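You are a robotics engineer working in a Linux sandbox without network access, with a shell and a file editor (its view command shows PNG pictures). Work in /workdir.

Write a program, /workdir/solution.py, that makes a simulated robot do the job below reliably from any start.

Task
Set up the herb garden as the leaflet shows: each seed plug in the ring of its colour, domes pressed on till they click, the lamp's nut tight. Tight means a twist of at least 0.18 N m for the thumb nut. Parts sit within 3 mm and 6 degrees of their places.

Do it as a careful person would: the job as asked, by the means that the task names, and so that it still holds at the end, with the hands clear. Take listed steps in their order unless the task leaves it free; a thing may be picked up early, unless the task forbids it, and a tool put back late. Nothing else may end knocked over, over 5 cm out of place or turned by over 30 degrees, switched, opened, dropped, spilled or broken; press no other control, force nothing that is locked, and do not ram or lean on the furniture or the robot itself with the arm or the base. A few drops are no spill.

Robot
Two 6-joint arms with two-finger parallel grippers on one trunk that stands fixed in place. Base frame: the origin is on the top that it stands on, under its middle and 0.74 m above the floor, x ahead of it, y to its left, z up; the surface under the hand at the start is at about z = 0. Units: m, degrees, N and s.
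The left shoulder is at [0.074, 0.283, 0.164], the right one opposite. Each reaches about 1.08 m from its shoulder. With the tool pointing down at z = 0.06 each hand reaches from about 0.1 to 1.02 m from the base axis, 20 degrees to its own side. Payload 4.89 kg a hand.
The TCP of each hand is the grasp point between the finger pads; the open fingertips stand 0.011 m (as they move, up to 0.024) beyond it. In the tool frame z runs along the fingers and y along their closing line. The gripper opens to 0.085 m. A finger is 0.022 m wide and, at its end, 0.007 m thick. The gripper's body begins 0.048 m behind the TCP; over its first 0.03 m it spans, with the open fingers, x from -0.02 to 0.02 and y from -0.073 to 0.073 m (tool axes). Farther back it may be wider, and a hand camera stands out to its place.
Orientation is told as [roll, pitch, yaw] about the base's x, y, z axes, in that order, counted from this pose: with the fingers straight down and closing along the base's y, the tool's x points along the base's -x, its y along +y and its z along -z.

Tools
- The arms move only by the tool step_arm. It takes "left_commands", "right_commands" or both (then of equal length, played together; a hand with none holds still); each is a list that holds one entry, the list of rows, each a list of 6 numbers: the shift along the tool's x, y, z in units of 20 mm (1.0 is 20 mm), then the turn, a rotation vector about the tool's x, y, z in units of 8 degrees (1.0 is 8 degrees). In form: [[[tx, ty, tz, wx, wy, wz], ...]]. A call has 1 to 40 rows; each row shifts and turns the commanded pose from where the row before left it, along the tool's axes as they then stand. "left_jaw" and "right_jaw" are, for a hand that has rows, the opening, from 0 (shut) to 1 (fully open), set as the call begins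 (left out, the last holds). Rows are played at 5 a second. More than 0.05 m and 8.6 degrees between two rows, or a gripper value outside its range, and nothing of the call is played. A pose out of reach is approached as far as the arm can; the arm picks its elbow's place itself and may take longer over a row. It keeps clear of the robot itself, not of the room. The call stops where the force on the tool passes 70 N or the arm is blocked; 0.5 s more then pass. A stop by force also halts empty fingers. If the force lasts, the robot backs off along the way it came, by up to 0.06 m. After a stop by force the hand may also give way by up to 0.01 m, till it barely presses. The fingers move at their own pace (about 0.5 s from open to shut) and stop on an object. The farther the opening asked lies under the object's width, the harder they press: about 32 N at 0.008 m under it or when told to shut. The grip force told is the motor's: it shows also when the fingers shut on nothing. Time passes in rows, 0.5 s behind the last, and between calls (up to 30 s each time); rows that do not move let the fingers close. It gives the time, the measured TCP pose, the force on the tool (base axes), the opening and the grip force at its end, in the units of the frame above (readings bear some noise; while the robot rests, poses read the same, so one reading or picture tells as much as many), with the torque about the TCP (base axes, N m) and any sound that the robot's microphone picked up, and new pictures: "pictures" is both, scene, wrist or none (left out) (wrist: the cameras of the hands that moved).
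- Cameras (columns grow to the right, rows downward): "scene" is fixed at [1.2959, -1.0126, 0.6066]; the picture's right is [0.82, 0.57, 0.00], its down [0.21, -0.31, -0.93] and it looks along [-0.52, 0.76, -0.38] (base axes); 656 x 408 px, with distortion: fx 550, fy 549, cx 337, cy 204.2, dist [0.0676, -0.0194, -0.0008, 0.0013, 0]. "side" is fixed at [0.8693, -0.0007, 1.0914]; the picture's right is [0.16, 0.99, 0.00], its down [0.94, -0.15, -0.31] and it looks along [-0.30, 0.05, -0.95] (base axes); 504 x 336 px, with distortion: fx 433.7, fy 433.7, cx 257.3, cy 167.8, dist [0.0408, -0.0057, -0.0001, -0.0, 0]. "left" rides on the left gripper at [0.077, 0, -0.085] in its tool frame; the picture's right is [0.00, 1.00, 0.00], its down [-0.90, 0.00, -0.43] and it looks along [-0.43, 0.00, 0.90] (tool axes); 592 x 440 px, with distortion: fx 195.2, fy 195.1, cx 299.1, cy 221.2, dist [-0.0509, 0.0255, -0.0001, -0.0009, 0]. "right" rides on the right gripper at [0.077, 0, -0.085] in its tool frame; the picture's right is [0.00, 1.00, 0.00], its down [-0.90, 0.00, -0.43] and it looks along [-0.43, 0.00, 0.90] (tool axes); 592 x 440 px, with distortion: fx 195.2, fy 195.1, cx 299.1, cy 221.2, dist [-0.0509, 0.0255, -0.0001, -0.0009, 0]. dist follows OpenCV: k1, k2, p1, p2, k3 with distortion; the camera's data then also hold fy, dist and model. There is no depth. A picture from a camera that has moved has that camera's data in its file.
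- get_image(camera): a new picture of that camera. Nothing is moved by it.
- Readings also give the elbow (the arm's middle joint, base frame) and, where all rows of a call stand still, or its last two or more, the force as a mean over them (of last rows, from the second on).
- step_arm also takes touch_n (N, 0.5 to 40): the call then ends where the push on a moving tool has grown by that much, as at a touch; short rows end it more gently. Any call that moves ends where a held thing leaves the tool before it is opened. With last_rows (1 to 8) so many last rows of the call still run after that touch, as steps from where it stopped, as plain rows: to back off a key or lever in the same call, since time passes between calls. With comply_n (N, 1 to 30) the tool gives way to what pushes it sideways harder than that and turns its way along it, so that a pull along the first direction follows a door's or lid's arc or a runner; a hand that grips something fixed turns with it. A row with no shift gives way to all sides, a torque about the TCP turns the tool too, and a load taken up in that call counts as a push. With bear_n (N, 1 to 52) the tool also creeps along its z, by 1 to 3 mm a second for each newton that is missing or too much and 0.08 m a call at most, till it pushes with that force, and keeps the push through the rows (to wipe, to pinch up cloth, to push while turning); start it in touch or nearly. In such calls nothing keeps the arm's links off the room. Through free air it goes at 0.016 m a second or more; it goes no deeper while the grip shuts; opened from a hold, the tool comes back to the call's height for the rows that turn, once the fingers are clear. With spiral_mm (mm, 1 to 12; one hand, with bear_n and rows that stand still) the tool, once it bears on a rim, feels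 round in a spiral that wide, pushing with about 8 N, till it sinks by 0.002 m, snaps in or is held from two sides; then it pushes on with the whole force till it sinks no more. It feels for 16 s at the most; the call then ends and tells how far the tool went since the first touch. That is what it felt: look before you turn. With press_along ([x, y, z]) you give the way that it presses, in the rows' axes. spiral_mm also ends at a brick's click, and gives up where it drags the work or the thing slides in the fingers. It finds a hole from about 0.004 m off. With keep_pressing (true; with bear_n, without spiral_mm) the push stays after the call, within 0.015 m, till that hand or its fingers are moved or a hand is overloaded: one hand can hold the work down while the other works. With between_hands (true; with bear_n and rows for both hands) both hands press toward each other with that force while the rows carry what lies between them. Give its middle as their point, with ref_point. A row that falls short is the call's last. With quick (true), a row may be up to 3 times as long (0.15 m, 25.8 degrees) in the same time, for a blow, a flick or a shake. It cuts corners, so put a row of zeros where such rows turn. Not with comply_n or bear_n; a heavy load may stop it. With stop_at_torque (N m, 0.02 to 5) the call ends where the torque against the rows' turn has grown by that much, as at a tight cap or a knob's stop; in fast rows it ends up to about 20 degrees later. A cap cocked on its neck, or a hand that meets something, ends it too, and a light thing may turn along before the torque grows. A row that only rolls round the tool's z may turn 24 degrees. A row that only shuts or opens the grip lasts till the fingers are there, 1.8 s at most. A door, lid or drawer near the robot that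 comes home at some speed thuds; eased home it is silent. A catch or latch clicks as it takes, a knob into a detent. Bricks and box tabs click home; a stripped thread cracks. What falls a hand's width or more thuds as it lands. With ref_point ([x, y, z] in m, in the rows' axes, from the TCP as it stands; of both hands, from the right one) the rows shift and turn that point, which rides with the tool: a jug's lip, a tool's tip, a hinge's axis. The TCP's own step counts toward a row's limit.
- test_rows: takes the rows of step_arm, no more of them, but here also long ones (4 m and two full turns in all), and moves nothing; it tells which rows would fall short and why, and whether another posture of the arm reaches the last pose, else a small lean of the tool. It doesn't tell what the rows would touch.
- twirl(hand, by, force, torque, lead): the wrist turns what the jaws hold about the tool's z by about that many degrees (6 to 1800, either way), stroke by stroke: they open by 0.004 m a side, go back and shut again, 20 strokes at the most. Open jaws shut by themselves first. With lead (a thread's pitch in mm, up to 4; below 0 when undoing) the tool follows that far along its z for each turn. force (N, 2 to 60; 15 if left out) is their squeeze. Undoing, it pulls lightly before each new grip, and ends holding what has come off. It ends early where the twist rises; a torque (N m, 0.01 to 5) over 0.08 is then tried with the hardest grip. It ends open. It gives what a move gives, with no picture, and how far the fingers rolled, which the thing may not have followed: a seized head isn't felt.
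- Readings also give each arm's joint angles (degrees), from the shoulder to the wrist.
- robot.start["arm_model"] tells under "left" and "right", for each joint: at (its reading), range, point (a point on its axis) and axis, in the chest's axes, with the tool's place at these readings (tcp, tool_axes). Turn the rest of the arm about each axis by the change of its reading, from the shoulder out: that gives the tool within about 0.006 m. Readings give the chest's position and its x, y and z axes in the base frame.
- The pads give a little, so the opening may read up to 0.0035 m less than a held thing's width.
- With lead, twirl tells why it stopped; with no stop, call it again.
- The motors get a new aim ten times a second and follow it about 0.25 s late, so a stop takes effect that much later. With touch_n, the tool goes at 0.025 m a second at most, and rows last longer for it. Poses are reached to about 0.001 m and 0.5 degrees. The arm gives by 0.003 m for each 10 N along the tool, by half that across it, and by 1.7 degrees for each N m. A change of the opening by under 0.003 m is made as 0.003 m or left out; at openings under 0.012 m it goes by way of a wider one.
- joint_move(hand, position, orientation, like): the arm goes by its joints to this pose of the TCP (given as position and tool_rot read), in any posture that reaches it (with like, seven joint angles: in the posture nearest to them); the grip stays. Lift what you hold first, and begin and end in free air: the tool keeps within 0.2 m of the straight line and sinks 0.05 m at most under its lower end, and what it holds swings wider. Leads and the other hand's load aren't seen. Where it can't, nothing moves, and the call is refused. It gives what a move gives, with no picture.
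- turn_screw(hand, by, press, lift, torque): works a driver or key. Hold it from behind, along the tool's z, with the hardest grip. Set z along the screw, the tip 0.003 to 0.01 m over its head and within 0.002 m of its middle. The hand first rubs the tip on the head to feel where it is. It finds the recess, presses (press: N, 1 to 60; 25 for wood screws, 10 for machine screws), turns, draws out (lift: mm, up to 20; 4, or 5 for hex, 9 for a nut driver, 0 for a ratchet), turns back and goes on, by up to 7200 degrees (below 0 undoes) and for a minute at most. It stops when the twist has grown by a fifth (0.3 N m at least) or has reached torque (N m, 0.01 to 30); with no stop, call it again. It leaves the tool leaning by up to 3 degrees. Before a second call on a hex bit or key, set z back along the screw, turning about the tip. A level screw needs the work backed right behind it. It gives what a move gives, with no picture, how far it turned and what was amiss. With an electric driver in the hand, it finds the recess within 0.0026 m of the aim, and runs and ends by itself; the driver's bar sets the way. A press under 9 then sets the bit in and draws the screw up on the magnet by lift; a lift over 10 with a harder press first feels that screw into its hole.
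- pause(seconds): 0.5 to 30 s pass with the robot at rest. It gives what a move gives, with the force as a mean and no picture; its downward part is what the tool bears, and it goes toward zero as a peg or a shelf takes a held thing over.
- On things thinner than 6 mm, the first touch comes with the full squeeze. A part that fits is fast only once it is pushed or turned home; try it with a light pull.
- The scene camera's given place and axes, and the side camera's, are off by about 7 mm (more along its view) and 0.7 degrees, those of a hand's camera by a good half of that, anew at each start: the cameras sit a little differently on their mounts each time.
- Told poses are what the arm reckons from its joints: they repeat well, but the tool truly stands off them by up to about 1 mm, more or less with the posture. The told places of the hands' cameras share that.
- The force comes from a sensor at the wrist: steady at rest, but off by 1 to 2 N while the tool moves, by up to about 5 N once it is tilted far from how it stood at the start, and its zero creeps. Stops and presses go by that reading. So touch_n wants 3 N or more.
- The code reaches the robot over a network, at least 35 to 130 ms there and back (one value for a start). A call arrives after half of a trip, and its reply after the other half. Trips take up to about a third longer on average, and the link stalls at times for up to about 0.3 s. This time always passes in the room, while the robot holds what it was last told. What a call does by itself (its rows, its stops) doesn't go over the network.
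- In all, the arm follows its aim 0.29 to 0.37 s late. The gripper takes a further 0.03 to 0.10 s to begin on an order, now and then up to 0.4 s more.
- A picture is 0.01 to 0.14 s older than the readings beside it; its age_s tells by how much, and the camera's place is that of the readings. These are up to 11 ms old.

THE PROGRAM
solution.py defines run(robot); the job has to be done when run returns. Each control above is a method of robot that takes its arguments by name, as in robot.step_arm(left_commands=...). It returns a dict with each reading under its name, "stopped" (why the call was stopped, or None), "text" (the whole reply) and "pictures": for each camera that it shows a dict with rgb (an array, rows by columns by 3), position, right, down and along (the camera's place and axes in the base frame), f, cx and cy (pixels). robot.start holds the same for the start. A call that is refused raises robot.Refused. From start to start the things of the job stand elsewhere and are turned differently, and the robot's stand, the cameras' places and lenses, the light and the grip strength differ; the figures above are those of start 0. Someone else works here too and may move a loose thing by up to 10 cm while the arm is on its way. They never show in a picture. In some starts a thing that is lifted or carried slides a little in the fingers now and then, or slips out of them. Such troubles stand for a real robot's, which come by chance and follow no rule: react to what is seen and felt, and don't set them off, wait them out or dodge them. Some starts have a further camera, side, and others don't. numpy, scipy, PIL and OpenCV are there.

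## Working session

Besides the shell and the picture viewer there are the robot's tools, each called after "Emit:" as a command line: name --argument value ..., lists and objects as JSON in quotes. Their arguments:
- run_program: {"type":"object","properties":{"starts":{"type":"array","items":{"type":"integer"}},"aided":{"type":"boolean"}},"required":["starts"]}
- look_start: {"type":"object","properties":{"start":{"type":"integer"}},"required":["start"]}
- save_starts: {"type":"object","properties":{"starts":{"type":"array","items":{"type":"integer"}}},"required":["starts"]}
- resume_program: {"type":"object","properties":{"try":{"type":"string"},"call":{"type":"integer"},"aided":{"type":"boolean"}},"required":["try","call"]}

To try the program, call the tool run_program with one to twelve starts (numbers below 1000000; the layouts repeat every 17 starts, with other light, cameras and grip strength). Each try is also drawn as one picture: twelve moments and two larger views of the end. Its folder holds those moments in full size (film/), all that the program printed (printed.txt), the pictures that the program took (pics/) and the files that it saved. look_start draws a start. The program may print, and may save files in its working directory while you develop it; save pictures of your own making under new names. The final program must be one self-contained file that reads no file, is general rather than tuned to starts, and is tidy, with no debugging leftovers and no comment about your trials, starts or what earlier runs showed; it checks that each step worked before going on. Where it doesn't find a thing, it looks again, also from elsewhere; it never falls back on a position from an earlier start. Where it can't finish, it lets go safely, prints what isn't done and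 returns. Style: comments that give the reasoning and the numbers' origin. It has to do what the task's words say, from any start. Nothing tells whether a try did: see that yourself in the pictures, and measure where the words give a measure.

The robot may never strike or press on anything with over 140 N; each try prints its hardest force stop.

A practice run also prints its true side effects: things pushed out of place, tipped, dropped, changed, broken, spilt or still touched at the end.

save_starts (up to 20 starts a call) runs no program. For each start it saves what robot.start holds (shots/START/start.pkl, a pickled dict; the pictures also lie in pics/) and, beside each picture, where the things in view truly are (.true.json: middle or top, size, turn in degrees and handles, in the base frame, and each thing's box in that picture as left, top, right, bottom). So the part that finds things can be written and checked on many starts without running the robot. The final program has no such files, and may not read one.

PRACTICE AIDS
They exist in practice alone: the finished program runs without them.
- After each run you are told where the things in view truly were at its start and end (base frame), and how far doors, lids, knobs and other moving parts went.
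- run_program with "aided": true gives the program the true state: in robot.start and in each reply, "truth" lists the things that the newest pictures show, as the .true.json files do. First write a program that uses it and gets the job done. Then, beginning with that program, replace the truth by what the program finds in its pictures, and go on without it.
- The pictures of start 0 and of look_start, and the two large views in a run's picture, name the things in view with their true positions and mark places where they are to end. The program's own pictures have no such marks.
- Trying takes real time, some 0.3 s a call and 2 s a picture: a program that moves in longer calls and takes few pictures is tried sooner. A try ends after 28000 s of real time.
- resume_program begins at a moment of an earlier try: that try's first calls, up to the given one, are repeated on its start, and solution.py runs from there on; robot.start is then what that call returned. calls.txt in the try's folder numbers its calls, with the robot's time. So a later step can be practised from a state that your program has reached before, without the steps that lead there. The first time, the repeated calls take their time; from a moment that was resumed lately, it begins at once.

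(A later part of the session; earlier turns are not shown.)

```bash
cd /workdir; cat src/5_task.py
```

```text
# -------------------------------------------------------------------- task

# Places for the TCP from which the table before the robot is searched: first the
# two sides of the tank, where the parts are laid out, then all that is in reach.
SPOTS = [(0.52, -0.34), (0.54, -0.45), (0.52, 0.18), (0.54, 0.29),
         (0.45, 0.23), (0.62, 0.25), (0.62, -0.4), (0.45, -0.38)]
MORE_SPOTS = [(x, y) for x in (0.4, 0.55, 0.7) for y in np.arange(-0.6, 0.61, 0.15)]

# Where a part lands on a rim, it is tried again this far aside (mm): the fits leave 0.8 mm.
ASIDE = [(0, 0), (0, 0), (0, 1.2), (0, -1.2), (1.2, 0), (-1.2, 0), (0, 2.4), (0, -2.4),
         (1.2, 1.2), (-1.2, -1.2), (-1.2, 1.2), (1.2, -1.2)]

NEEDED_TWIST = 0.18     # N m, from the task
TRIES = 7               # for each part

# The sheet is taken by its faces, 2 cm under the middle of its top edge.
LEAFLET_HOLD = frame(MM * np.array([0, 138, 246])) @ turn(X, -30) @ DOWN


def camera_over(tool):
    """The tool set back so that the camera looks down on the place where the fingers were."""
    if tool[2, 0] < -0.2:       # leaning with the camera lowermost, it can't look straight down
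        return tool
    return shifted(tool, -CAMERA_OFFSET * tool[:3, 0] * (1, 1, 0))


class Gardener:
    """Knows where everything is, and does the leaflet's steps."""

    def __init__(self, robot):
        self.robot = robot
        self.right, self.left = Arm(robot, "right"), Arm(robot, "left")
        self.fixed = []     # the leaflet, which is to be kept clear of
        self.loose = []     # the parts that lie about or are in a hand
        self.built = {}     # the tank and what is on it, by the names in STEPS
        self.laid_out = []          # the parts where they were found, which marks the trays
        self.fallen = set()         # the kinds of which one may have fallen over
        self.leaflet_home = None    # where the leaflet stood, while it is set aside
        self.last_seen = None       # where the part in hand, or the last one, was seen
        self.taken_from = {}        # for each kind, the pose from which one was last lifted

    def others(self, *these):
        return [thing for thing in (*self.fixed, *self.loose, *self.built.values())
                if thing not in these]

    def partner(self, arm):
        return self.left if arm is self.right else self.right

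    def arm_for(self, place):
        return self.left if place[1] > 0.02 else self.right

    def room(self, arm, *without):
        return Room(arm, self.partner(arm), self.others(arm.load, *without))

    # ---- getting about

    def park(self, arm):
        if np.linalg.norm(arm.tool - arm.parking) > 0.05:
            arm.follow(self.room(arm).route(arm.parking, arm.opening))

    def choose_parking(self):
        """Drawn back, over the garden's height and as far to its own side as the leaflet allows."""
        for arm in (self.right, self.left):
            wanted = pointing_down((0.35, 0, 0.38) + 0.45 * arm.outward)
            arm.parking = self.room(arm).near(wanted, 0.085)

    def travel(self, arm, goal, opening=None):
        self.park(self.partner(arm))
        arm.follow(self.room(arm).route(goal, opening or arm.opening), opening)

    def look_from(self, arm, tool, opening=None):
        """A picture from this pose, or from as near it as is free."""
        self.travel(arm, self.room(arm).near(tool, opening or arm.opening), opening)
        return arm.look()

    # ---- the leaflet

    def find_leaflet(self):
        """It stands between robot and parts, where the upper arms could lean on it."""
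        # High and near, the upper arm stands steep. The picture's long side runs toward the robot.
        for arm, y, yaw in ((self.right, -0.18, 90), (self.left, 0.15, -90), (self.right, 0, 90)):
            view = self.look_from(arm, pointing_down((0.4, y, 0.42), yaw))
            for leaflet in search(LEAFLET, view, [], 0)[:1]:
                self.fixed = [Thing(LEAFLET, upright(leaflet.pose, 0))]
                fit(self.fixed, [view], [], spread(10, 0, 0, 2))
                self.choose_parking()
                return True
        return False

    def better_place_for_leaflet(self):
        """A pose in which it leaves the shoulders more room over the parts, if they need it."""
        leaflet, tank = self.fixed[0], self.built["tank"]
        tools = [min((part.pose @ hold for hold, _ in holds(part)), key=lambda tool: tool[2, 2],
                     default=pointing_down(part.middle)) for part in self.loose]
        tools += [pointing_down((*spot, 0.24)) for spot in SPOTS if self.missing()]
        reaches = [(self.arm_for(tool[:3, 3]), tool) for tool in tools]
        reaches += [(arm, pointing_down(carry(tank.pose, MM * np.array([x, 0, 125]))))
                    for x in RINGS.values() for arm in (self.right, self.left)]
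        balls = [arm.skeleton(joints) for arm, tool in reaches for up in (0, 0.1)
                 if (joints := arm.solve(shifted(tool, up * Z))) is not None]
        centres, radii = (np.concatenate(column) for column in zip(*balls))
        low = (centres[:, 0] < 0.4) & (centres[:, 2] < 0.4)

        def room_left(thing):
            # Over 4 cm is as good as any, and of such places the nearest is the best.
            room = (cdist(centres[low], thing.points).min(1) - radii[low]).min()
            return min(room, 0.04) - 0.01 * np.linalg.norm(thing.middle - leaflet.middle)

        # It goes farther forward than it stands only when it is known what lies there.
        farthest = leaflet.points[:, 0].max() if self.missing() else 0.35
        places = [Thing(LEAFLET, frame((x, y, 0)) @ turn(Z, 90))
                  for x in np.arange(0.25, farthest, 0.008) for y in np.arange(-0.08, 0.09, 0.01)]
        # The trays' rims stand up to 35 mm beyond the parts in them.
        taken = self.others(leaflet) + self.laid_out
        best = next((place for place in sorted(places, key=room_left, reverse=True)
                     if all(gap(place, thing, 0.05) > 0.045 for thing in taken)), leaflet)
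        return best.pose if room_left(leaflet) < min(0.02, room_left(best) - 0.006) else None

    def carry_leaflet(self, goal):
        """Take the leaflet by its top edge, lift it over the trays' rims and set it at this pose."""
        arm, leaflet = self.right, self.fixed[0]
        self.fixed.append(Thing(LEAFLET, goal))
        self.choose_parking()
        self.fixed.pop()
        hold, back = leaflet.pose @ LEAFLET_HOLD, frame(-0.075 * Z)
        self.travel(arm, hold @ back, 0.05)
        try:
            arm.play(line(arm.aim, hold, pace=0.005), touch_n=4)
            if not arm.stopped:
                arm.wait(4, opening=0)
            if not 1.5 * MM < arm.opening < 6 * MM:     # the sheet is 3 mm thick
                raise Mishap("the fingers did not close on the leaflet")
            arm.follow(line(arm.aim, shifted(hold, 0.02 * Z), pace=0.006))
            arm.follow(line(arm.aim, shifted(goal @ LEAFLET_HOLD, 0.02 * Z), pace=0.012))
            arm.follow(line(arm.aim, goal @ LEAFLET_HOLD, pace=0.004))
        finally:
            leaflet.pose = upright(arm.tool @ np.linalg.inv(LEAFLET_HOLD), 0)
            arm.let_go(0.05)
            arm.follow(line(arm.aim, arm.aim @ back))

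    def shift_leaflet(self, goal):
        for _ in range(TRIES):
            if self.find_leaflet():
                if abs(self.fixed[0].points - carry(goal, LEAFLET.points)).max() < 0.012:
                    return
                try:
                    self.carry_leaflet(goal)
                except Mishap as trouble:
                    print(f"The leaflet has to be taken again: {trouble}.")
        raise Mishap("the leaflet could not be moved")

    def make_room(self):
        """Move the leaflet if that helps; tell whether it was moved."""
        if not self.fixed or (place := self.better_place_for_leaflet()) is None:
            return False
        if self.leaflet_home is None:
            self.leaflet_home = self.fixed[0].pose
        self.shift_leaflet(place)
        return True

    # ---- finding things

    def calibrate(self, arm):
        """Find how the camera sits, from four views of the tank, which stands level on the table.

        Half a turn of the wrist tells the camera's place, near and far views
        its tilt, and the shifts along the tank its turn.
        """
        tank, views = self.built["tank"], []
        arm.camera.mount = arm.camera.told
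        for yaw, along, height in ((80, 0.05, 0.27), (70, -0.04, 0.13),
                                   (-100, 0.04, 0.13), (-90, -0.05, 0.27)):
            place = carry(tank.pose, (along, 0, height))
            views.append(self.look_from(arm, pointing_down(place, yaw)))
            if fit([tank], views, self.others(tank), spread(15, 0, 0, 3), (12, 7, 4, 2, 2),
                   camera=arm.camera) < 0.45:
                raise Mishap("the tank is not where it was seen")
        # Only the socket tells its back from its front.
        about = Thing(TANK, tank.pose @ turn(Z, 180))
        if sum(agreement([about], view, []) - agreement([tank], view, []) for view in views) > 0:
            tank.pose = about.pose
            fit([tank], views, self.others(tank), spread(3, 0, 0, 1), camera=arm.camera)

    def find_tank(self):
        for spot in sorted(MORE_SPOTS, key=lambda spot: np.hypot(spot[0] - 0.56, spot[1])):
            try:
                self.built.clear()
                view = self.look_from(self.arm_for(spot), pointing_down((*spot, 0.3), 80))
                for tank in search(TANK, view, self.others(), 0)[:1]:
                    self.built["tank"] = Thing(TANK, upright(tank.pose, 0))
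                    self.calibrate(self.right)
                    self.calibrate(self.left)
                    return
            except Mishap as trouble:
                print(f"Looking again: {trouble}.")
        raise Mishap("the tank was not found")

    def missing(self):
        return [kind for kind, count in KIT.items()
                if sum(thing.kind is kind for thing in self.others()) < count]

    def forget_moved(self, view):
        """Strike off the loose parts that this view should show and doesn't; return them."""
        gone = [thing for thing in self.loose if in_plain_sight(thing, view, self.others(thing))
                and fit([replace(thing)], [view], self.others(thing), spread(3, 2, 1, 3)) < 0.45]
        self.loose = [thing for thing in self.loose if thing not in gone]
        return gone

    def take_stock(self, views):
        """Add the missing parts that the last view shows and an earlier one bears out."""
        self.forget_moved(views[-1])
        for kind in self.missing() if len(views) > 1 else ():
            others, borne_out = self.others(), []
            for thing in search(kind, views[-1], others, TRAY, kind in self.fallen):
                earlier = [view for view in views[:-1] if in_plain_sight(thing, view, others)]
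                if earlier:
                    thing.sure = fit([thing], [*earlier[-2:], views[-1]], others, spread(5, 5, 1, 3))
                    # Parts mostly lie as they were laid out, which decides where looks don't.
                    usual = abs(thing.tilt - kind.rests[0][1]) < 20
                    borne_out += [(thing.sure + 0.12 * usual, thing)] if thing.sure > 0.6 else []
            for _, thing in sorted(borne_out, key=lambda pair: -pair[0]):
                # Where two things claim one place, the one that is clearly better borne out stays.
                rivals = [other for other in self.others() if gap(thing, other) < -4 * MM]
                if kind in self.missing() and all(rival in self.loose and rival.kind is not kind
                                                  and rival.sure < thing.sure - 0.1
                                                  for rival in rivals):
                    self.loose = [other for other in self.loose if other not in rivals] + [thing]

    def survey(self, spots, done):
        """Look down from one spot after another till done() holds."""
        views = []
        for spot in spots:
            if done():
                return
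            try:
                views.append(self.look_from(self.arm_for(spot), pointing_down((*spot, 0.24)), 0.085))
                self.take_stock(views)
            except Mishap as trouble:
                print(f"Looking from elsewhere: {trouble}.")

    def look_around(self, place):
        """Search for what is missing round this place: things are moved by 10 cm at most."""
        self.fallen.update(self.missing())
        spots = [place[:2] + (0.04 + x, y) for x, y in ((0, -0.04), (0, 0.04), (-0.08, 0.1),
                                                        (-0.08, -0.1), (0.08, -0.1), (0.08, 0.1))]
        self.survey(spots, lambda: not self.missing())

    def find(self, kind):
        """The loose parts of this kind; the whole table is searched if none is known."""
        def known():
            return [thing for thing in self.loose if thing.kind is kind]

        near = self.right.tool[:2, 3] if self.last_seen is None else self.last_seen[:2]
        if not known():
            self.fallen.add(kind)
        self.survey(sorted(MORE_SPOTS, key=lambda spot: np.linalg.norm(spot - near)), known)
        if not known():
            raise Mishap(f"no {kind.name} was found")
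        return known()

    def follow_garden(self, view):
        """Fit the tank, with all that is on it, to this view; False if it isn't there."""
        garden = list(self.built.values())
        trial = [replace(thing) for thing in garden]
        if fit(trial, [view], self.others(*garden), spread(3, 0, 0, 1)) < 0.4:
            return False
        for thing, fitted in zip(garden, trial):
            thing.pose = fitted.pose
        return True

    def find_garden(self, arm):
        """Find the tank again from above, within 12 cm and 30 degrees; tell if it was moved."""
        garden = list(self.built.values())
        middle = garden[0].middle
        for yaw in (0, 80, -80):
            view = self.look_from(arm, camera_over(pointing_down((*middle[:2], 0.3), yaw)))
            turns = [twist(np.r_[0, 0, 0, np.radians(spin) * Z], middle) for spin in range(-30, 31, 6)]
            guesses = [[Thing(thing.kind, motion @ thing.pose) for thing in garden] for motion in turns]
            matches = Plan(view, garden[0].top, []).match(guesses, 0.12)
            (_, shift), guess = max(zip(matches, guesses), key=lambda pair: pair[0][0])
            for thing in guess:
                thing.pose = shifted(thing.pose, shift)
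            if fit(guess, [view], self.others(*garden), spread(15, 0, 0, 6), (10, 6, 4, 2, 2)) > 0.5:
                moved = abs(guess[0].points - garden[0].points).max() > 3 * MM
                for thing, fitted in zip(garden, guess):
                    thing.pose = fitted.pose
                return moved
        raise Mishap("the tank is not to be seen")
< truncated lines 291-319 >
...ts = self.find(kind)
        in_the_way = [part for part in parts if gap(part, Thing(kind, seat)) < 0]
        options = [(*self.room(arm, part).best_grasp(part, seat), part)
                   for part in in_the_way or parts for arm in (self.right, self.left)]
        cost, grasp, part = min(options, key=lambda option: option[0])
        if np.isinf(cost):
            if not self.make_room():
                self.set_aside(part, seat)
            raise Mishap(f"the {kind.name} could not be taken as it lay")
        self.take(part, grasp)
        return grasp.arm

    def set_aside(self, part, seat):
        """Put a part that lies badly where the deck lay, turned so that it can be taken from there."""
        kind, clearing = part.kind, self.taken_from.get(DECK)
        if clearing is None:
            return
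        rooms = [self.room(arm, part) for arm in (self.right, self.left)]
        for along in (0.03, -0.06, 0.09):
            place = carry(clearing, along * X)[:2]
            # Only under the deck is the tray known to be bare and flat.
            ways = [way for way in ways_to_lie(kind, kind.rests[:2], place, TRAY)
                    if (abs(carry(relative(clearing, way.pose), kind.points)[:, :2])
                        < DECK.points.max(0)[:2] + 0.01).all()
                    and all(gap(way, thing) > 0.015 for thing in self.others(part))]
            costs = [min(room.best_grasp(way, seat)[0] for room in rooms) for way in ways]
            for (cost, way), room in itertools.product(
                    sorted(zip(costs, ways), key=lambda pair: pair[0]), rooms):
                grasp = room.best_grasp(part, way.pose, ANY_LEAN)[1] if np.isfinite(cost) else None
                if grasp:
                    self.take(part, grasp)
                    arm = grasp.arm
                    spin = room.best_seat(kind, grasp.hold, way.pose, grasp.width + SPARE, arm.tool)[1]
                    return self.put_down(arm, way.pose @ turn(Z, spin))

    def put_down(self, arm, pose):
        tool = pose @ np.linalg.inv(arm.grasp)
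        self.travel(arm, self.room(arm).near(tool, arm.opening))
        arm.follow(line(arm.aim, shifted(tool, 0.015 * Z)))
        arm.lower(0.025)
        arm.let_go(arm.opening + SPARE)

    def take(self, part, grasp):
        """Measure the part from close by and shut the fingers on it."""
        kind, arm, opening, views = part.kind, grasp.arm, grasp.width + SPARE, []
        self.last_seen = part.middle

        def over(clearance):
            tool = part.pose @ grasp.hold
            return shifted(tool, (part.top + clearance - hand(tool, opening).foot) * Z)

        # One picture from over the part and one from the last moment, since it may get moved.
        for close in (False, True):
            if close:
                self.travel(arm, over(8 * MM))
                views.append(arm.look())
            else:
                views.append(self.look_from(arm, camera_over(over(0.06)), opening))
            for moved in self.forget_moved(views[-1]):
                self.look_around(moved.middle)
                raise Mishap(f"the {moved.kind.name} was not where it had been seen")
            if self.measure(part, views) < 0.3:
                self.loose.remove(part)
                self.look_around(part.middle)
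                raise Mishap(f"the {kind.name} does not look as it should")

        arm.settle(over(8 * MM))
        height = (part.pose @ grasp.hold)[2, 3]
        arm.lower(arm.aim[2, 3] - height)
        if arm.tool[2, 3] > height + 3 * MM:
            raise Mishap(f"the fingers met something on the way to the {kind.name}")
        arm.wait(4, opening=grasp.width - kind.squeeze * MM)
        if arm.empty or abs(arm.opening - grasp.width) > 4 * MM:
            raise Mishap(f"the fingers did not close on the {kind.name}")
        # The pads have drawn the part to their middle and turned it flat to them.
        held = relative(arm.tool, part.pose)
        grip = carry(held, MM * np.array(kind.grip))
        way = held[:3, :3] @ grasp.hold[:3, 1]
        arm.load, arm.grasp = part, twist(np.r_[-grip[1] * Y, np.cross(way, Y)], grip) @ held
        self.taken_from[kind] = part.pose

    def measure_load(self, arm, view):
        """See how the part sits in the fingers: it may have slid or swung between the pads."""
        part = arm.load
        about = arm.tool @ frame(carry(arm.grasp, MM * np.array(part.kind.grip)))
        doubt = np.r_[MM * np.array([0.5, 0.3, 0.8]), np.radians([0.4, 0.8, 0.4])]

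        def trial(slide, swing):
            amounts = np.r_[MM * slide, 0, np.radians(swing), 0]
            guess = Thing(part.kind, twist(amounts, about[:3, 3], about[:3, :3]) @ part.pose)
            sure = fit([guess], [view], self.others(part), doubt, (3, 2, 2), about)
            # It takes clear evidence that the part has moved, and the more the farther.
            moved = np.linalg.norm(slide) + abs(swing)
            return sure - 0.08 * bool(moved) - 0.005 * moved, guess.pose

        trials = [trial(0 * Z, 0)]
        if trials[0][0] < 0.85:
            # It slides up or down, as the hand stands now or stood before.
            down = unit(-arm.tool[2, :3] * (1, 0, 1))
            ways = [down] if angle(down, Z) < 20 else [down, Z]
            slides = [0 * Z] + [far * way for far in (-9, -6, -3, 3, 6, 9) for way in ways]
            trials += [trial(slide, swing) for slide in slides for swing in range(-12, 13, 2)]
        part.pose = max(trials, key=lambda pair: pair[0])[1]
        arm.grasp = relative(arm.tool, part.pose)

    def place(self, arm, support, offset):
        """Set the held part into its seat and return that; the part stays in the fingers."""
        part, kind = arm.load, arm.load.kind
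        asides, views, confirmed = list(ASIDE), [], False

        def over(clearance, aside=(0, 0)):
            place = frame(MM * np.array([*aside, kind.entry + clearance]))
            return seat @ place @ turn(Z, spin) @ np.linalg.inv(arm.grasp)

        def height():
            return (part.pose[2, 3] - seat[2, 3]) / MM

        for _ in range(len(ASIDE) + 8):
            # As in picking, one picture is from over the seat and one from the last moment.
            if views:
                self.travel(arm, over(6))
                views[1:] = [arm.look()]
            else:
                seat = self.seat(kind, support, offset)
                cost, spin = self.room(arm).best_seat(kind, np.linalg.inv(arm.grasp), seat,
                                                      arm.opening + SPARE, arm.tool)
                if np.isinf(cost):
                    raise Mishap(f"the {kind.name} can't be set as it is held")
                views = [self.look_from(arm, camera_over(over(25)))]
            self.measure_load(arm, views[-1])
            if not self.follow_garden(views[-1]) and not confirmed:
                confirmed, views = not self.find_garden(arm), []
                continue
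            seat = self.seat(kind, support, offset, views)
            if len(views) == 1:
                continue
            arm.settle(over(6, asides.pop(0)))
            # 6 N stays under the 7 N that move the tank, and is enough to slip off a bevel.
            lowest = over(-kind.entry - 5)[2, 3]
            borne = arm.sink(lowest, 6)
            # Once it is well inside a socket, it is only friction that holds it up.
            if borne and kind.socket and kind.play < height() < kind.entry - 8:
                borne = arm.sink(lowest, 15)
            if borne and height() < kind.play:
                return seat @ turn(Z, spin)
            arm.rise(over(6)[2, 3] - arm.aim[2, 3])
            if not asides:
                break
        raise Mishap(f"the {kind.name} does not go in")

    @property
    def clicked(self):
        return self.right.clicked or self.left.clicked

    def click(self, arm):
        """Press harder and harder till the dome clicks, which takes 5 to 45 N."""
        for force in (12, 22, 32, 42, 52):
            if not self.clicked:
                arm.press(force)

    def touch_top(self, arm, part):
        """Set the shut fingertips on the part's top; return how far that is above its place."""
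        tool = pointing_down((*part.middle[:2], part.top + fingertip(0)), heading(arm.tool @ DOWN))
        self.travel(arm, shifted(tool, 0.025 * Z))
        arm.wait(4, opening=0)
        if not arm.sink(tool[2, 3] - 0.01, 3):
            raise Mishap(f"the {part.kind.name} is not to be felt")
        return arm.tool[2, 3] - tool[2, 3]

    def press_dome(self, arm, dome):
        """Press it by its top, should it not have clicked while it was held."""
        if not self.clicked:
            self.touch_top(arm, dome)
            self.click(arm)
        if not self.clicked:
            self.loose.append(dome)     # so that it is lifted and set anew
            raise Mishap("the dome did not click")

    def twirl(self, arm, degrees):
        """Turn the nut on its thread of 1 mm; True once the twist is well over the one asked for."""
        arm.read(self.robot.twirl(hand=arm.side, by=degrees, force=15, lead=float(np.sign(degrees)),
                                  torque=1.4 * NEEDED_TWIST))
        return "twist" in (arm.stopped or "")

    def tighten(self, arm, nut):
        """Run the nut down its six turns, and feel that it is the lamp that stopped it."""
        width = NUT.closings[0][1] * MM
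        height = nut.foot + MM * (6 + NUT.grip[2] - NUT.reach) + fingertip(width)
        for attempt in range(3):
            # The hold in which it was set will do, unless that is aslant or the nut has slid.
            grip = pointing_down((*nut.middle[:2], height), heading(arm.tool @ DOWN))
            off = relative(grip, arm.tool)
            if abs(off[:3, 3]).max() > 3.5 * MM or abs(turn_of(off)).max() > 3:
                arm.let_go(width + SPARE)
                self.travel(arm, shifted(grip, 0.025 * Z))
                arm.lower(0.025)
            if attempt:     # it sits askew on the thread or has not caught
                self.twirl(arm, -360)
                arm.wait(4, opening=0)
                arm.press(6)
            if any(self.twirl(arm, 1800) for _ in range(5)) and self.touch_top(arm, nut) < 3 * MM:
                return
        raise Mishap("the nut did not come tight")

    def sits(self, arm, part):
        """Whether the pictures show this part in its seat; if so, it gets the measured pose."""
        for yaw, back in ((0, False), (0, True), (90, True)):
            tool = pointing_down((*part.middle[:2], part.top + 0.05), heading(arm.tool @ DOWN) + yaw)
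            view = self.look_from(arm, camera_over(tool) if back else tool, max(arm.opening, 0.04))
            seen = replace(part)
            # A part that is there has most of its outline borne out, an empty seat a third at most.
            sure = fit([seen], [view], self.others(part), spread(1.5, 0, part.kind.wobble, 1),
                       about=part.pose)
            if sure > 0.5 and np.linalg.norm(seen.pose[:3, 3] - part.pose[:3, 3]) < 3.5 * MM:
                part.pose = seen.pose
                return True
        return False

    def free_hands(self):
        """After a mishap: set down what is held where it came from, open, and look for what fell."""
        for arm in (self.right, self.left):
            part = arm.load
            if part and not arm.empty:
                self.put_down(arm, self.taken_from[part.kind])
            elif part:
                arm.let_go(0.085)
                self.loose.remove(part)
                self.last_seen = part.middle
                self.look_around(part.middle)

    def set_in(self, kind, support, offset):
        """Take up a part of this kind and leave it in its seat: (arm, part)."""
        arm = self.pick(kind, self.seat(kind, support, offset))
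        part = arm.load
        seat = self.place(arm, support, offset)
        if kind is DOME:
            self.click(arm)
        if kind is not NUT:     # which is turned in the same hold
            arm.let_go(arm.opening + SPARE)
        arm.load, part.pose = None, seat
        self.loose.remove(part)
        return arm, part

    def mount(self, name, kind, support, offset):
        """One try at a step. A part that is nowhere else may be in its seat from the try before."""
        arm, part = self.arm_for(support.middle), Thing(kind, self.seat(kind, support, offset))
        if not (kind in self.missing() and self.sits(arm, part)):
            arm, part = self.set_in(kind, support, offset)
        self.built[name] = part
        try:
            if kind is NUT:
                self.tighten(arm, part)
            if not self.sits(arm, part):
                self.find_garden(arm)
                raise Mishap(f"the {name} is not to be seen in its seat")
            if kind is DOME:
                self.press_dome(arm, part)
        except Mishap:
            del self.built[name]
            raise

    def prepare(self):
        self.find_leaflet()
        self.find_tank()
        self.find_leaflet()     # now with a calibrated camera
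        # The leaflet may bar some views at first, or a part may not lie as usual.
        for _ in range(2):
            self.survey(SPOTS, lambda: not self.missing())
            self.fallen.update(self.missing())
            self.laid_out = [replace(part) for part in self.loose]
            self.make_room()

    def build(self):
        self.prepare()
        tries = collections.Counter()
        for step in STEPS:
            while left := [job for job in step if job[0] not in self.built]:
                # A plug that has fallen is easier to take once its neighbours are gone.
                name, kind, support, offset = min(left, key=lambda job: job[1] in self.fallen)
                tries[name] += 1
                if tries[name] > TRIES:
                    raise Mishap(f"the {name} could not be fitted")
                try:
                    self.mount(name, kind, self.built[support], offset)
                    self.right.clicked = self.left.clicked = False
                    print(f"Done: {name}.")
                except Mishap as trouble:
                    print(f"The {name} has to be tried again: {trouble}.")
                    self.free_hands()

    def put_leaflet_back(self):
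        if self.leaflet_home is not None:
            self.shift_leaflet(self.leaflet_home)

    def withdraw(self):
        for arm in (self.right, self.left):
            self.park(arm)


def run(robot):
    gardener = Gardener(robot)
    for stage in (gardener.build, gardener.free_hands, gardener.put_leaflet_back, gardener.withdraw):
        try:
            stage()
        except (Mishap, robot.Refused) as trouble:
            print(f"Gave up: {trouble}.")
    left = [name for step in STEPS for name, *_ in step if name not in gardener.built]
    print(f"Not done: {', '.join(left)}." if left else "The herb garden is set up.")
```

```bash
cd /workdir; sed -n 288,322p src/5_task.py; cat src/4_plan.py
```

```text
                    thing.pose = fitted.pose
                return moved
        raise Mishap("the tank is not to be seen")

    # ---- handling parts

    def seat(self, kind, support, offset, views=()):
        """The pose of a part in its seat; with views, the support is measured in them first."""
        measured = Thing(kind.socket or support.kind, support.pose)
        if views:
            # A socket shows too little of itself to tell its turn by.
            doubt = spread(2, 0, 0, 0) if kind.socket else spread(2, 0, support.kind.wobble, 1)
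            others = self.others(support) + [view.load for view in views]
            fit([measured], views, others, doubt, (6, 3, 2) if kind.socket else (3, 2, 2),
                about=support.pose)
        place = carry(measured.pose, MM * np.array(offset))
        return frame(place) @ turn(Z, heading(self.built["tank"].pose))

    def measure(self, part, views):
        """Fit a loose part to close views. If it stands on tray or table, its height is known."""
        sure = fit([part], views, self.others(part), spread(3, 3, 1.5, 2))
        for floor in (TRAY, 0):
            if part.tilt < 5 and len(views) > 1 and abs(part.foot - floor) < 2.5 * MM:
                level = Thing(part.kind, upright(part.pose, floor))
                if fit([level], views, self.others(part), spread(3, 0, 0, 2), (4, 2, 2)) > sure - 0.2:
                    part.pose = level.pose
                break
        return sure

    def pick(self, kind, seat):
        """Take up a part of this kind in a way in which it can be set into the seat."""
        parts = self.find(kind)
        in_the_way = [part for part in parts if gap(part, Thing(kind, seat)) < 0]
        options = [(*self.room(arm, part).best_grasp(part, seat), part)
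                   for part in in_the_way or parts for arm in (self.right, self.left)]


# ---------------------------------------------------------------- planning

TRAY = 5 * MM       # the floor of the trays, over the table
SPARE = 10 * MM     # the jaws open this much wider than a part
ANY_LEAN = tuple(range(-150, 151, 15))


@dataclass
class Grasp:
    arm: Arm
    hold: np.ndarray    # the tool's pose in the part's frame
    width: float


def holds(part, leans=None):
    """The ways to take this part as it lies: the tool's pose in its frame, and the width."""
    kind, standing = part.kind, part.tilt < 45
    leans = leans or (kind.leans if standing else ASLANT)
    for lean, (way, width) in itertools.product(leans, kind.closings):
        axes = np.c_[np.cross(way, -Z), way, -Z] @ turn(Y, lean)[:3, :3]
        # A leaning fingertip, 22 mm wide, reaches lowest with its corner.
        # Across a part's axis, 7 mm beyond it give the pads enough to bear on.
        slant = np.radians(abs(lean))
        depth = (kind.reach - 11 * np.sin(slant)) / np.cos(slant) if standing and slant < 1 else 7
        beyond = MM * depth - fingertip(width * MM)
        tool = part.pose @ frame(MM * np.array(kind.grip) + beyond * axes[:, 2], axes)
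        short = min(part.foot, TRAY) + 1.5 * MM - hand(tool, width * MM).foot
        if angle(tool[:3, 2], -Z) < 66 and abs(tool[2, 1]) < 0.12 and short < 10 * MM:
            yield relative(part.pose, shifted(tool, max(short, 0) * Z)), width * MM


class Room:
    """What stands in one arm's way: these things, and the other arm where it parks."""

    def __init__(self, arm, other, things):
        self.arm, self.costs = arm, {}
        self.things = [*things, hand(other.parking, 0.085)]
        points = np.vstack([thing.points for thing in self.things])
        centres, radii = other.skeleton(other.solve(other.parking))
        self.centres, self.radii = np.vstack([points, centres]), np.r_[np.zeros(len(points)), radii]

    def for_links(self, joints):
        """How much room the arm's links have; none if the arm can't get there."""
        if joints is None:
            return -np.inf
        centres, radii = self.arm.skeleton(joints)
        return (cdist(centres, self.centres) - radii[:, None] - self.radii).min()

    def cost(self, tool, opening):
        """How little this pose of the hand is to be liked; infinite if it can't be had.

        One unit is 30 degrees of lean, or a thing 7 mm from the hand.
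        """
        key = (*(tool.ravel() * 2000).round(), opening)
        if key not in self.costs:
            self.costs[key] = np.inf
            joints, above = self.arm.solve(tool), self.arm.solve(shifted(tool, 0.07 * Z))
            if (links := min(self.for_links(joints), self.for_links(above))) > 5 * MM:
                gaps = np.array([gap(hand(tool, opening), thing, 0.015) for thing in self.things])
                if (gaps > MM).all():
                    self.costs[key] = (angle(tool[:3, 2], -Z) / 30 + abs(joints[5]) / 400
                                       + 2 * ramp(gaps, 0.015, 0).sum() + 3 * ramp(links, 0.03, 0))
        return self.costs[key]

    def best_seat(self, kind, hold, seat, opening, coming_from):
        """Of the turns about z in which the part fits its seat, the best: (cost, turn)."""
        wrist, options = self.arm.solve(coming_from)[5], [(np.inf, 0)]
        for spin in kind.spins:
            home = seat @ turn(Z, spin) @ hold
            tool = shifted(home, kind.play * MM * Z)
            if hand(home, opening).foot > TRAY and np.isfinite(cost := self.cost(tool, opening)):
                # From the tank's back the camera sees socket and stud; from the front it doesn't.
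                blind = 0 if kind.round else 1 - tool[:3, 0] @ seat[:3, 1]
                options.append((cost + blind + abs(self.arm.solve(tool)[5] - wrist) / 400, spin))
        return min(options)

    def best_grasp(self, part, seat, leans=None):
        """The best way for this arm to take the part so that it can also set it: (cost, grasp)."""
        options = [(self.cost(part.pose @ hold, width + SPARE), hold, width)
                   for hold, width in holds(part, leans)]
        least, best = np.inf, None
        for cost, hold, width in sorted(options, key=lambda option: option[0]):
            if cost >= least:
                break
            cost += self.best_seat(part.kind, hold, seat, width + SPARE, part.pose @ hold)[0]
            if cost < least:
                least, best = cost, Grasp(self.arm, hold, width)
        # Other things being equal, the part goes to the arm on its side.
        return least + 4 * abs(part.middle[1] - self.arm.pivots[0, 1]), best

    def is_free(self, tool, opening, links=0.012):
        """Whether the arm can pass through this pose with room to spare.

        Hand and load stay above 9 cm, which clears any part that stands where none is known.
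        """
        arm, joints = self.arm, self.arm.solve(tool)
        movers = [hand(tool, opening)] + ([Thing(arm.load.kind, tool @ arm.grasp)] if arm.load else [])
        return (min(mover.foot for mover in movers) > 0.09 and self.for_links(joints) > links
                and all(gap(a, b) > 0.016 for a in movers for b in self.things))

    def near(self, tool, opening):
        """The free pose nearest to this one: higher, or where the arm swings or stretches less."""
        back = unit((self.arm.pivots[0] - tool[:3, 3]) * (1, 1, 0))
        ways = itertools.product(np.arange(0, 0.35, 0.015), np.arange(0, 0.26, 0.025),
                                 (-self.arm.outward, back))
        for up, aside, way in sorted(ways, key=lambda way: way[0] + 1.5 * way[1]):
            pose = shifted(tool, up * Z + aside * way)
            if self.is_free(pose, opening):
                return pose
        raise Mishap(f"the {self.arm.side} arm can't get there")

    def route(self, goal, opening):
        """Rows to the goal: up, across at the lowest height that is free, and down."""
        arm = self.arm
        # Where an end of the way is tight for the links, the way need not be wider.
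        links = min(0.012, *(self.for_links(joints) - 0.002 for pose in (arm.tool, goal)
                             if (joints := arm.solve(pose)) is not None), 1)
        start, end = arm.tool, goal
        low, high = sorted((start[2, 3], end[2, 3]))
        for height in high + 0.015 * np.arange(int((low - high) / 0.015), 27):
            # An end of the way stays lower where the arm can't stretch any higher.
            start, end = (raised if self.for_links(arm.solve(raised)) > links else pose
                          for pose in (start, end)
                          for raised in [shifted(pose, max(height - pose[2, 3], 0) * Z)])
            if height < high or (first := arm.solve(start)) is None:
                continue
            if (last := arm.solve(end)) is None:
                continue
            across = line(start, end, arm.roll_sign * (last[5] - first[5]))
            if all(self.is_free(pose, opening, links) for pose in (end, start, *across)):
                up = line(arm.tool, start) if start[2, 3] > arm.tool[2, 3] + 1e-6 else []
                down = line(end, goal) if end[2, 3] > goal[2, 3] + 1e-6 else []
                return up + across + down + [goal]
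        raise Mishap(f"the {arm.side} arm finds no free way")
```

```bash
cd /workdir; cat src/1_shapes.py
```

```text
"""Set up the herb garden as its leaflet shows.

The leaflet's order is: deck on the tank, baskets in the rings, plugs in the
baskets, domes on the baskets, post in its socket, lamp on the post, thumb nut.

Every part is a small model made of convex pieces. The hand cameras find a part
by its colour and measure it by fitting the model's outline to the edges in the
picture. The fits of the kit leave about half a millimetre, much less than the
cameras are off on their mounts, so each camera is first calibrated on the tank.

Lengths are in metres and angles in degrees, but for the kit's own measures,
which are in millimetres. A pose is a 4 x 4 matrix in the robot's base frame.
"""

import collections
import functools
import itertools
from dataclasses import dataclass, replace

import cv2
import numpy as np
from scipy.spatial import ConvexHull
from scipy.spatial.distance import cdist
from scipy.spatial.transform import Rotation

MM = 0.001
X, Y, Z = np.eye(3)


# ---------------------------------------------------------------- geometry

def unit(vectors):
    return vectors / (np.linalg.norm(vectors, axis=-1, keepdims=True) + 1e-12)


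def frame(place=(0, 0, 0), axes=np.eye(3)):
    pose = np.eye(4)
    pose[:3, :3], pose[:3, 3] = axes, place
    return pose


def turn(axis, degrees):
    return frame(axes=cv2.Rodrigues(axis * np.radians(degrees))[0])


def shifted(pose, shift):
    return frame(shift) @ pose


def carry(pose, points):
    """Points given in a frame, as they lie in the frame that the pose is told in."""
    return points @ pose[:3, :3].T + pose[:3, 3]


def relative(base, pose):
    return np.linalg.solve(base, pose)


def turn_of(pose):
    """The pose's turn as a rotation vector in degrees."""
    return Rotation.from_matrix(pose[:3, :3]).as_rotvec(degrees=True)


def twist(amounts, pivot, axes=np.eye(3)):
    """The motion by three shifts along the axes and three turns (rad) about them at the pivot."""
    spin = cv2.Rodrigues(axes @ amounts[3:])[0]
    return frame(pivot + axes @ amounts[:3] - spin @ pivot, spin)


def angle(a, b):
    return np.degrees(np.arccos(np.clip(unit(a) @ unit(b), -1, 1)))


def heading(pose):
    return np.degrees(np.arctan2(pose[1, 0], pose[0, 0]))


def upright(pose, height):
    return frame((*pose[:2, 3], height)) @ turn(Z, heading(pose))


# ------------------------------------------------------------------ models

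def lathe(*profile, x=0.0, y=0.0):
    """Corners of a round body, from (radius, height) pairs in millimetres."""
    around = np.linspace(0, 2 * np.pi, 32, endpoint=False)
    # A polygon of 32 sides lies 0.3 % inside its circle on average.
    ring = 1.003 * np.c_[np.cos(around), np.sin(around), 0 * around]
    return MM * np.vstack([r * ring + (x, y, z) for r, z in profile])


def block(xs, ys, zs, corner=0.0):
    """Corners of a box given in millimetres, its upright edges rounded by `corner`."""
    rim = [(x - np.sign(np.cos(a)) * corner + corner * np.cos(a),
            y - np.sign(np.sin(a)) * corner + corner * np.sin(a))
           for a in np.radians(np.arange(9, 360, 18))
           for x, y in [(xs[int(np.cos(a) > 0)], ys[int(np.sin(a) > 0)])]]
    return MM * np.unique([(x, y, z) for x, y in rim for z in zs], axis=0)


class Solid:
    """A convex body. Its outline shows where `colour` ends (None: any edge may be it)."""

    facing = None
    side = 1

    def __init__(self, points, colour=None, drawn=True):
        self.points, self.colour, self.drawn = points, colour, drawn
        self.planes = np.unique(ConvexHull(points).equations.round(6), axis=0)
        self.middle = (points.min(0) + points.max(0)) / 2
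        self.radius = np.linalg.norm(points - self.middle, axis=1).max()


class Face:
    """A flat convex patch on a part. With side -1 it is a hole in `colour`."""

    drawn = True

    def __init__(self, points, colour=None, facing=Z, side=1):
        self.points, self.colour, self.facing, self.side = points, colour, facing, side


def white_box(xs, ys, zs, ways=(Z,)):
    """White plastic shows its colour only on the face that is up, so each face stands alone."""
    points = block(xs, ys, zs)
    faces = [Face(points[np.isclose(points @ way, (points @ way).max())], "white", way)
             for way in ways]
    return [Solid(points, "white", drawn=False), *faces]


@dataclass(eq=False)
class Kind:
    """What a part looks like, how it can lie and how it is handled (millimetres, degrees)."""

    name: str
    colour: str
    pieces: list
    rests: tuple = ((X, 0),)        # the turns from upright in which it can lie
    spins: tuple = (0,)             # turns about its z that leave it the same
    grip: tuple = (0, 0, 0)         # the middle of the band that the pads take
    closings: tuple = ()            # (way, width) in which the pads may close on it
    reach: float = 0.0              # how far the fingertips go beyond the grip
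    leans: tuple = (0,)             # of the tool on it when it stands; above 0 the camera is up
    entry: float = 0.0              # height over its seat at which it can first touch
    play: float = 0.0               # it is home if it stops no higher than this over its seat
    wobble: float = 0.3             # how far it can lean in its seat
    squeeze: float = 85.0           # the jaws are told to close so far under its width
    socket: "Kind" = None           # the tight hole that it goes into, if it has one

    def __post_init__(self):
        self.solids = [piece for piece in self.pieces if isinstance(piece, Solid)]
        self.centres = np.array([solid.middle for solid in self.solids])
        self.radii = np.array([solid.radius for solid in self.solids])
        self.points = np.vstack([solid.points for solid in self.solids])
        self.middle = (self.points.min(0) + self.points.max(0)) / 2
        self.radius = np.linalg.norm(self.points - self.middle, axis=1).max()
        self.round = self.spins is ANY_SPIN


ANY_SPIN = tuple(range(0, 360, 15))
# To stand up what lies on its side, the tool shares the quarter turn between picking and setting.
ASLANT = (-30, -42, -54)
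RING_PITCH, RING_Y = 80, 6
RINGS = {"green": -RING_PITCH, "purple": 0, "orange": RING_PITCH}
SOCKET_Y = 66.3


def all_round(width):
    return tuple((turn(Z, spin)[:3, 0], width) for spin in ANY_SPIN)


# All measures are the kit's own. A part's origin is at its foot; x runs along
# the row of rings, and y points to the back, where the post's socket is.
SOCKET = Kind("socket", "shade", [
    Solid(block((-15, 15), (55, 77.5), (0, 74)), "tank", drawn=False),
    Face(block((-11.4, 11.4), (SOCKET_Y - 7.4, SOCKET_Y + 7.4), (73.7,)), "shade"),
])

# Its foot is lost in its own shadow, so only the rims are drawn.
TANK = Kind("tank", "tank", [
    Solid(block((-130, 130), (-55, 55), (0, 75), 15.5), "tank", drawn=False),
    Face(block((-130, 130), (-55, 55), (75,), 15.5), "tank"),
    Face(block((-125.9, 125.9), (-50.9, 50.9), (75,), 11.4)),
    Face(block((-15, 15), (55, 77.5), (74,)), "tank"),
    *SOCKET.pieces,
])

# The pads can take the deck only by its middle ring: the plate is wider than the jaws open.
DECK = Kind("deck", "white", [
    Solid(block((-125, 125), (-50, 50), (0, 7), 8), drawn=False),
    Solid(block((-130, 130), (-55, 55), (7, 11), 12), "white", drawn=False),
    Face(block((-130, 130), (-55, 55), (11,), 12), "white"),
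    *[piece for colour, x in RINGS.items() for piece in (
        Solid(lathe((27, 11), (27, 21), x=x, y=RING_Y), colour),
        Face(lathe((21.5, 21), x=x, y=RING_Y), colour, side=-1))],
], grip=(0, RING_Y, 17), closings=all_round(54), reach=5.2, leans=(0, 12, 22), entry=7, play=2.5)

# The fingertips meet the ring 5 mm before the flange does, and sooner if it has slid.
# Its cone guides it the rest of the way.
BASKET = Kind("basket", "dark", [
    Solid(lathe((15, 0), (20.5, 45)), "dark"),
    Solid(lathe((25.8, 45), (25.8, 54)), "dark"),
    Solid(lathe((21, 54), (21, 60)), "dark"),
], rests=((X, 0), (X, 77), (X, 180)), spins=ANY_SPIN, grip=(0, 0, 49.5), closings=all_round(52),
    reach=9.5, leans=(0, 15, 28, 40), entry=45, play=13)

# Plants are spoilt by a hard grip: 5 mm under the width gives 18 N instead of 32.
PLUGS = {colour: Kind(f"{colour} plug", colour, [
    Solid(lathe((11.5, 0), (13, 11))),
    Solid(lathe((13.5, 11), (17.6, 46), (17.6, 70)), colour),
    Face(lathe((9, 70)), colour, side=-1),
], rests=((X, 0), (X, 83), (X, 180)), spins=ANY_SPIN, grip=(0, 0, 63), closings=all_round(35.2),
    reach=7, leans=(0, 15, 28), entry=55, play=11, squeeze=5) for colour in RINGS}

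DOME = Kind("dome", "clear", [
    Solid(lathe((23.2, 0), (23.8, 30), (21.5, 33.2), (8, 35.7)), "clear"),
], rests=((X, 0), (X, 90), (X, 180)), spins=ANY_SPIN, grip=(0, 0, 20), closings=all_round(48),
    reach=8.5, leans=(0, 15, 28, 40), entry=20, play=6.5)

# It lies flat and has to stand. Taken aslant, its upper end passes beside the palm.
POST = Kind("post", "white", [
    *white_box((-10.8, 10.8), (-6.9, 6.9), (0, 205), (X, Y, Z, -X, -Y, -Z)),
    Solid(lathe((2.7, 205), (2.7, 227)), "metal"),
], rests=((X, 90), (Y, 90)), spins=(0, 180), grip=(0, 0, 141),
    closings=((X, 22), (-X, 22), (Y, 14), (-Y, 14)), reach=13, leans=ASLANT,
    entry=50, play=4, wobble=1, socket=SOCKET)

# Its origin is under the hole for the post's stud. It droops till the nut is tight.
LAMP = Kind("lamp", "white", [
    *white_box((-109.5, 109.5), (-77.2, -42.2), (12, 26.8)),
    *white_box((-15.5, 15.5), (-42.2, 15.2), (16, 23.8)),
    Solid(block((-15.5, 15.5), (-11.4, 11.4), (0, 16)), drawn=False),
    Face(lathe((3.4, 23.8)), "white", side=-1),
], grip=(0, -28.2, 20), closings=((X, 30.8), (-X, 30.8)), reach=11, leans=(0, 15),
    entry=38, play=3, wobble=4)

# Started on the stud it stands 6 mm over its seat, which is six turns of the thread.
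NUT = Kind("nut", "dark", [
    Solid(lathe((8, 0), (8, 4)), drawn=False),
    Solid(lathe((14.6, 4), (14.6, 16)), "dark"),
], rests=((X, 0), (X, 90)), spins=ANY_SPIN, grip=(0, 0, 10), closings=all_round(29),
    reach=6, entry=14, play=9)

# An A3 sheet leaning back by 30 degrees, on a plate with two gussets. Its origin is
# under its lower edge. The points lie close, since the arms' room is measured to them.
SHEET = MM * np.array([(x, 148.5 * up, 7 + 257 * up) for x in np.linspace(-210, 210, 22)
                       for up in np.linspace(0, 1, 12)])
STAND = MM * np.array([(x, 183 - 63 * up, 213 * up) for x in (-127, 127)
                       for up in np.linspace(0, 1, 12)])
LEAFLET = Kind("leaflet", "paper", [
    Solid(np.vstack([SHEET, STAND, block((-210, 210), (0, 193), (0,))]), "paper", drawn=False),
    Face(SHEET[[0, 11, -12, -1]], "paper", unit(np.array([0, -257, 148.5]))),
])

# The leaflet's steps. For each part: its name and kind, what takes it, and its seat on that.
STEPS = [
    [("deck", DECK, "tank", (0, 0, 68))],
    [(f"{colour} basket", BASKET, "deck", (x, RING_Y, -24)) for colour, x in RINGS.items()],
    [(f"{colour} plug", PLUGS[colour], f"{colour} basket", (0, 0, 4)) for colour in RINGS],
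    [(f"{colour} dome", DOME, f"{colour} basket", (0, 0, 54)) for colour in RINGS],
    [("post", POST, "tank", (0, SOCKET_Y, 25))],
    [("lamp", LAMP, "post", (0, 0, 189))],
    # The drooping lamp pulls its hole forward of the stud by their play.
    [("thumb nut", NUT, "lamp", (0, 0.7, 24))],
]

# How many there are of each kind. Large things come first, so that once found
# they can be left out of the search for small ones of like colour.
KIT = {DECK: 1, LAMP: 1, POST: 1, BASKET: 3, **dict.fromkeys(PLUGS.values(), 1), NUT: 1, DOME: 3}


@dataclass(eq=False)
class Thing:
    kind: Kind
    pose: np.ndarray
    sure: float = 1.0   # how well the pictures bore it out when it was found

    @property
    def middle(self):
        return carry(self.pose, self.kind.middle)

    @property
    def points(self):
        return carry(self.pose, self.kind.points)

    @property
    def foot(self):
        return self.points[:, 2].min()

    @property
    def top(self):
        return self.points[:, 2].max()

    @property
    def tilt(self):
        return angle(self.pose[:3, 2], Z)

    def solids(self):
        return [(solid, self.pose) for solid in self.kind.solids]


def gap(first, second, far=0.03):
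    """How far apart two things are at least, up to `far`; below 0 they may overlap.

    Two convex bodies are as far apart as their shadows on any line: tried are
    their faces' normals and the lines across the axes of both.
    """
    there = relative(first.pose, second.pose)
    ours, theirs = first.kind.solids, second.kind.solids
    apart = cdist(first.kind.centres, carry(there, second.kind.centres))
    close = np.argwhere(apart - first.kind.radii[:, None] - second.kind.radii < far)
    for i, j in close:
        across = np.cross(np.eye(3)[:, None], there[:3, :3].T).reshape(-1, 3)
        across = unit(across[np.linalg.norm(across, axis=1) > 0.01])
        lines = np.vstack([ours[i].planes[:, :3], -theirs[j].planes[:, :3] @ there[:3, :3].T,
                           across, -across]).T
        far = min(far, ((carry(there, theirs[j].points) @ lines).min(0)
                        - (ours[i].points @ lines).max(0)).max())
    return far


def fingertip(opening):
    """How far the tips stand beyond the TCP: they swing on 57.5 mm links, from 11 mm when open."""
    return np.sqrt(0.0575 ** 2 - (opening / 2 - 0.0055) ** 2) - 0.033


def hand(tool, opening):
    return Thing(gripper(round(opening / MM)), tool)


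@functools.cache
def gripper(millimetres):
    """The hand at this opening, in the tool's frame: palm, body, camera, pads and knuckles."""
    half, tip = millimetres / 2, fingertip(millimetres * MM) / MM
    pieces = [Solid(block((-22, 22), (-38, 38), (-100, -54))),
              Solid(lathe((40, -100), (40, -200))),
              Solid(block((-56, -25), (-22, 22), (-120, -84))),
              Solid(block((64, 106), (-16, 16), (-120, -80)))]
    pad = [(11, half, tip), (11, half + 7, tip), (11, half, tip - 38), (11, half + 11, tip - 38)]
    knuckle = [(19.5, half + 2, tip - 44), (19.5, half + 14, tip - 38), (19.5, half + 31, tip - 52),
               (19.5, 62, -94), (19.5, 5, -88)]
    for outline, side in itertools.product((pad, knuckle), (1, -1)):
        pieces.append(Solid(MM * np.array([(s * x, side * y, z) for x, y, z in outline
                                           for s in (1, -1)])))
    return Kind("hand", None, pieces)
```

```bash
cd /workdir/dev; cat lg.py; python3 lg.py 020_start1006 90 104
```

```text
"""print the raw log of a run: lg.py RUN from to"""
import sys,pickle,numpy as np
def brief(n,nm,args,r):
    if 'refused' in r: return '#%d %s REFUSED %s'%(n,nm,r['refused'])
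    if nm=='get_image': return '#%d img %s'%(n,args['camera'])
    h='left' if 'left_commands' in args or args.get('hand')=='left' else 'right'
    return '#%d t%.0f %s%s r%d %s p%s %s F%s w%.1f g%.0f %s %s'%(n,r['t'],'' if nm=='step_arm' else nm+' ',h[0],len(args.get(h+'_commands',[[]])[0]),' '.join('%s=%s'%(k.replace(h+'_',''),round(v,3) if isinstance(v,float) else v) for k,v in args.items() if 'commands' not in k and k not in('press_along','hand')),np.round(np.array(r[h+'_position'])*1000,1).tolist(),r[h+'_tool_rot'],r[h+'_ft_force'],r[h+'_width']*1000,r[h+'_finger_force'],(r['stopped'] or '')[:60],[l for l in r['text'].split('\n') if l.startswith(('heard','fingers rolled')) or 'leant' in l] or '')
if __name__=='__main__':
    st,log=pickle.load(open('/workdir/runs/%s/record.pkl'%sys.argv[1],'rb'))
    for i in range(int(sys.argv[2]),min(int(sys.argv[3]),len(log))+1): print(brief(i,*log[i-1][:3]).replace(', ',','))
#90 t233 r r3  p[529.5,-337.3,91.9] [0.2,-0.1,0.5] F[0.0,-0.3,0.2] w62.4 g0  
#91 t236 r r11 touch_n=4 p[529.7,-337.0,66.9] [0.2,-0.1,0.5] F[-0.1,-0.3,0.3] w62.4 g0  
#92 t238 r r4 jaw=0.0 p[529.6,-337.0,67.2] [0.3,-0.1,0.5] F[-0.2,-0.1,0.1] w52.1 g43  
#93 t242 r r13  p[591.1,-181.3,177.3] [0.0,0.0,14.2] F[-0.9,-0.8,-0.4] w52.1 g42  
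#94 img right
#95 t246 r r7  p[517.0,-201.0,157.5] [0.3,-0.9,14.2] F[0.0,-0.5,0.4] w52.1 g42  
#96 img right
#97 t251 r r3  p[516.9,-201.1,157.5] [0.5,-1.3,14.2] F[0.2,-0.4,0.3] w52.1 g42  
#98 t256 r r23 touch_n=4 p[516.3,-200.9,109.2] [0.4,-1.3,14.2] F[-0.2,-0.8,0.3] w52.1 g42 stopped in row 23 (right hand): the force on the tool change 
#99 t257 r r3 bear_n=6.3 p[516.4,-200.9,109.1] [0.5,-1.3,14.2] F[-2.4,-1.2,7.3] w52.1 g43  
#100 t258 r r3 jaw=0.731 p[518.1,-201.0,109.5] [0.2,-1.8,14.3] F[-0.8,-0.4,-0.2] w62.4 g0 stopped in row 1 (right hand): the force on the tool passed  
#101 t260 r r6 jaw=0.734 p[516.0,-201.0,153.7] [0.2,0.2,14.3] F[0.1,-0.1,-0.6] w62.4 g0  
#102 img right
#103 t263 r r7 jaw=0.734 p[590.4,-182.3,153.9] [0.2,0.2,14.3] F[-0.6,-0.4,-0.1] w62.4 g0  
#104 img right
```

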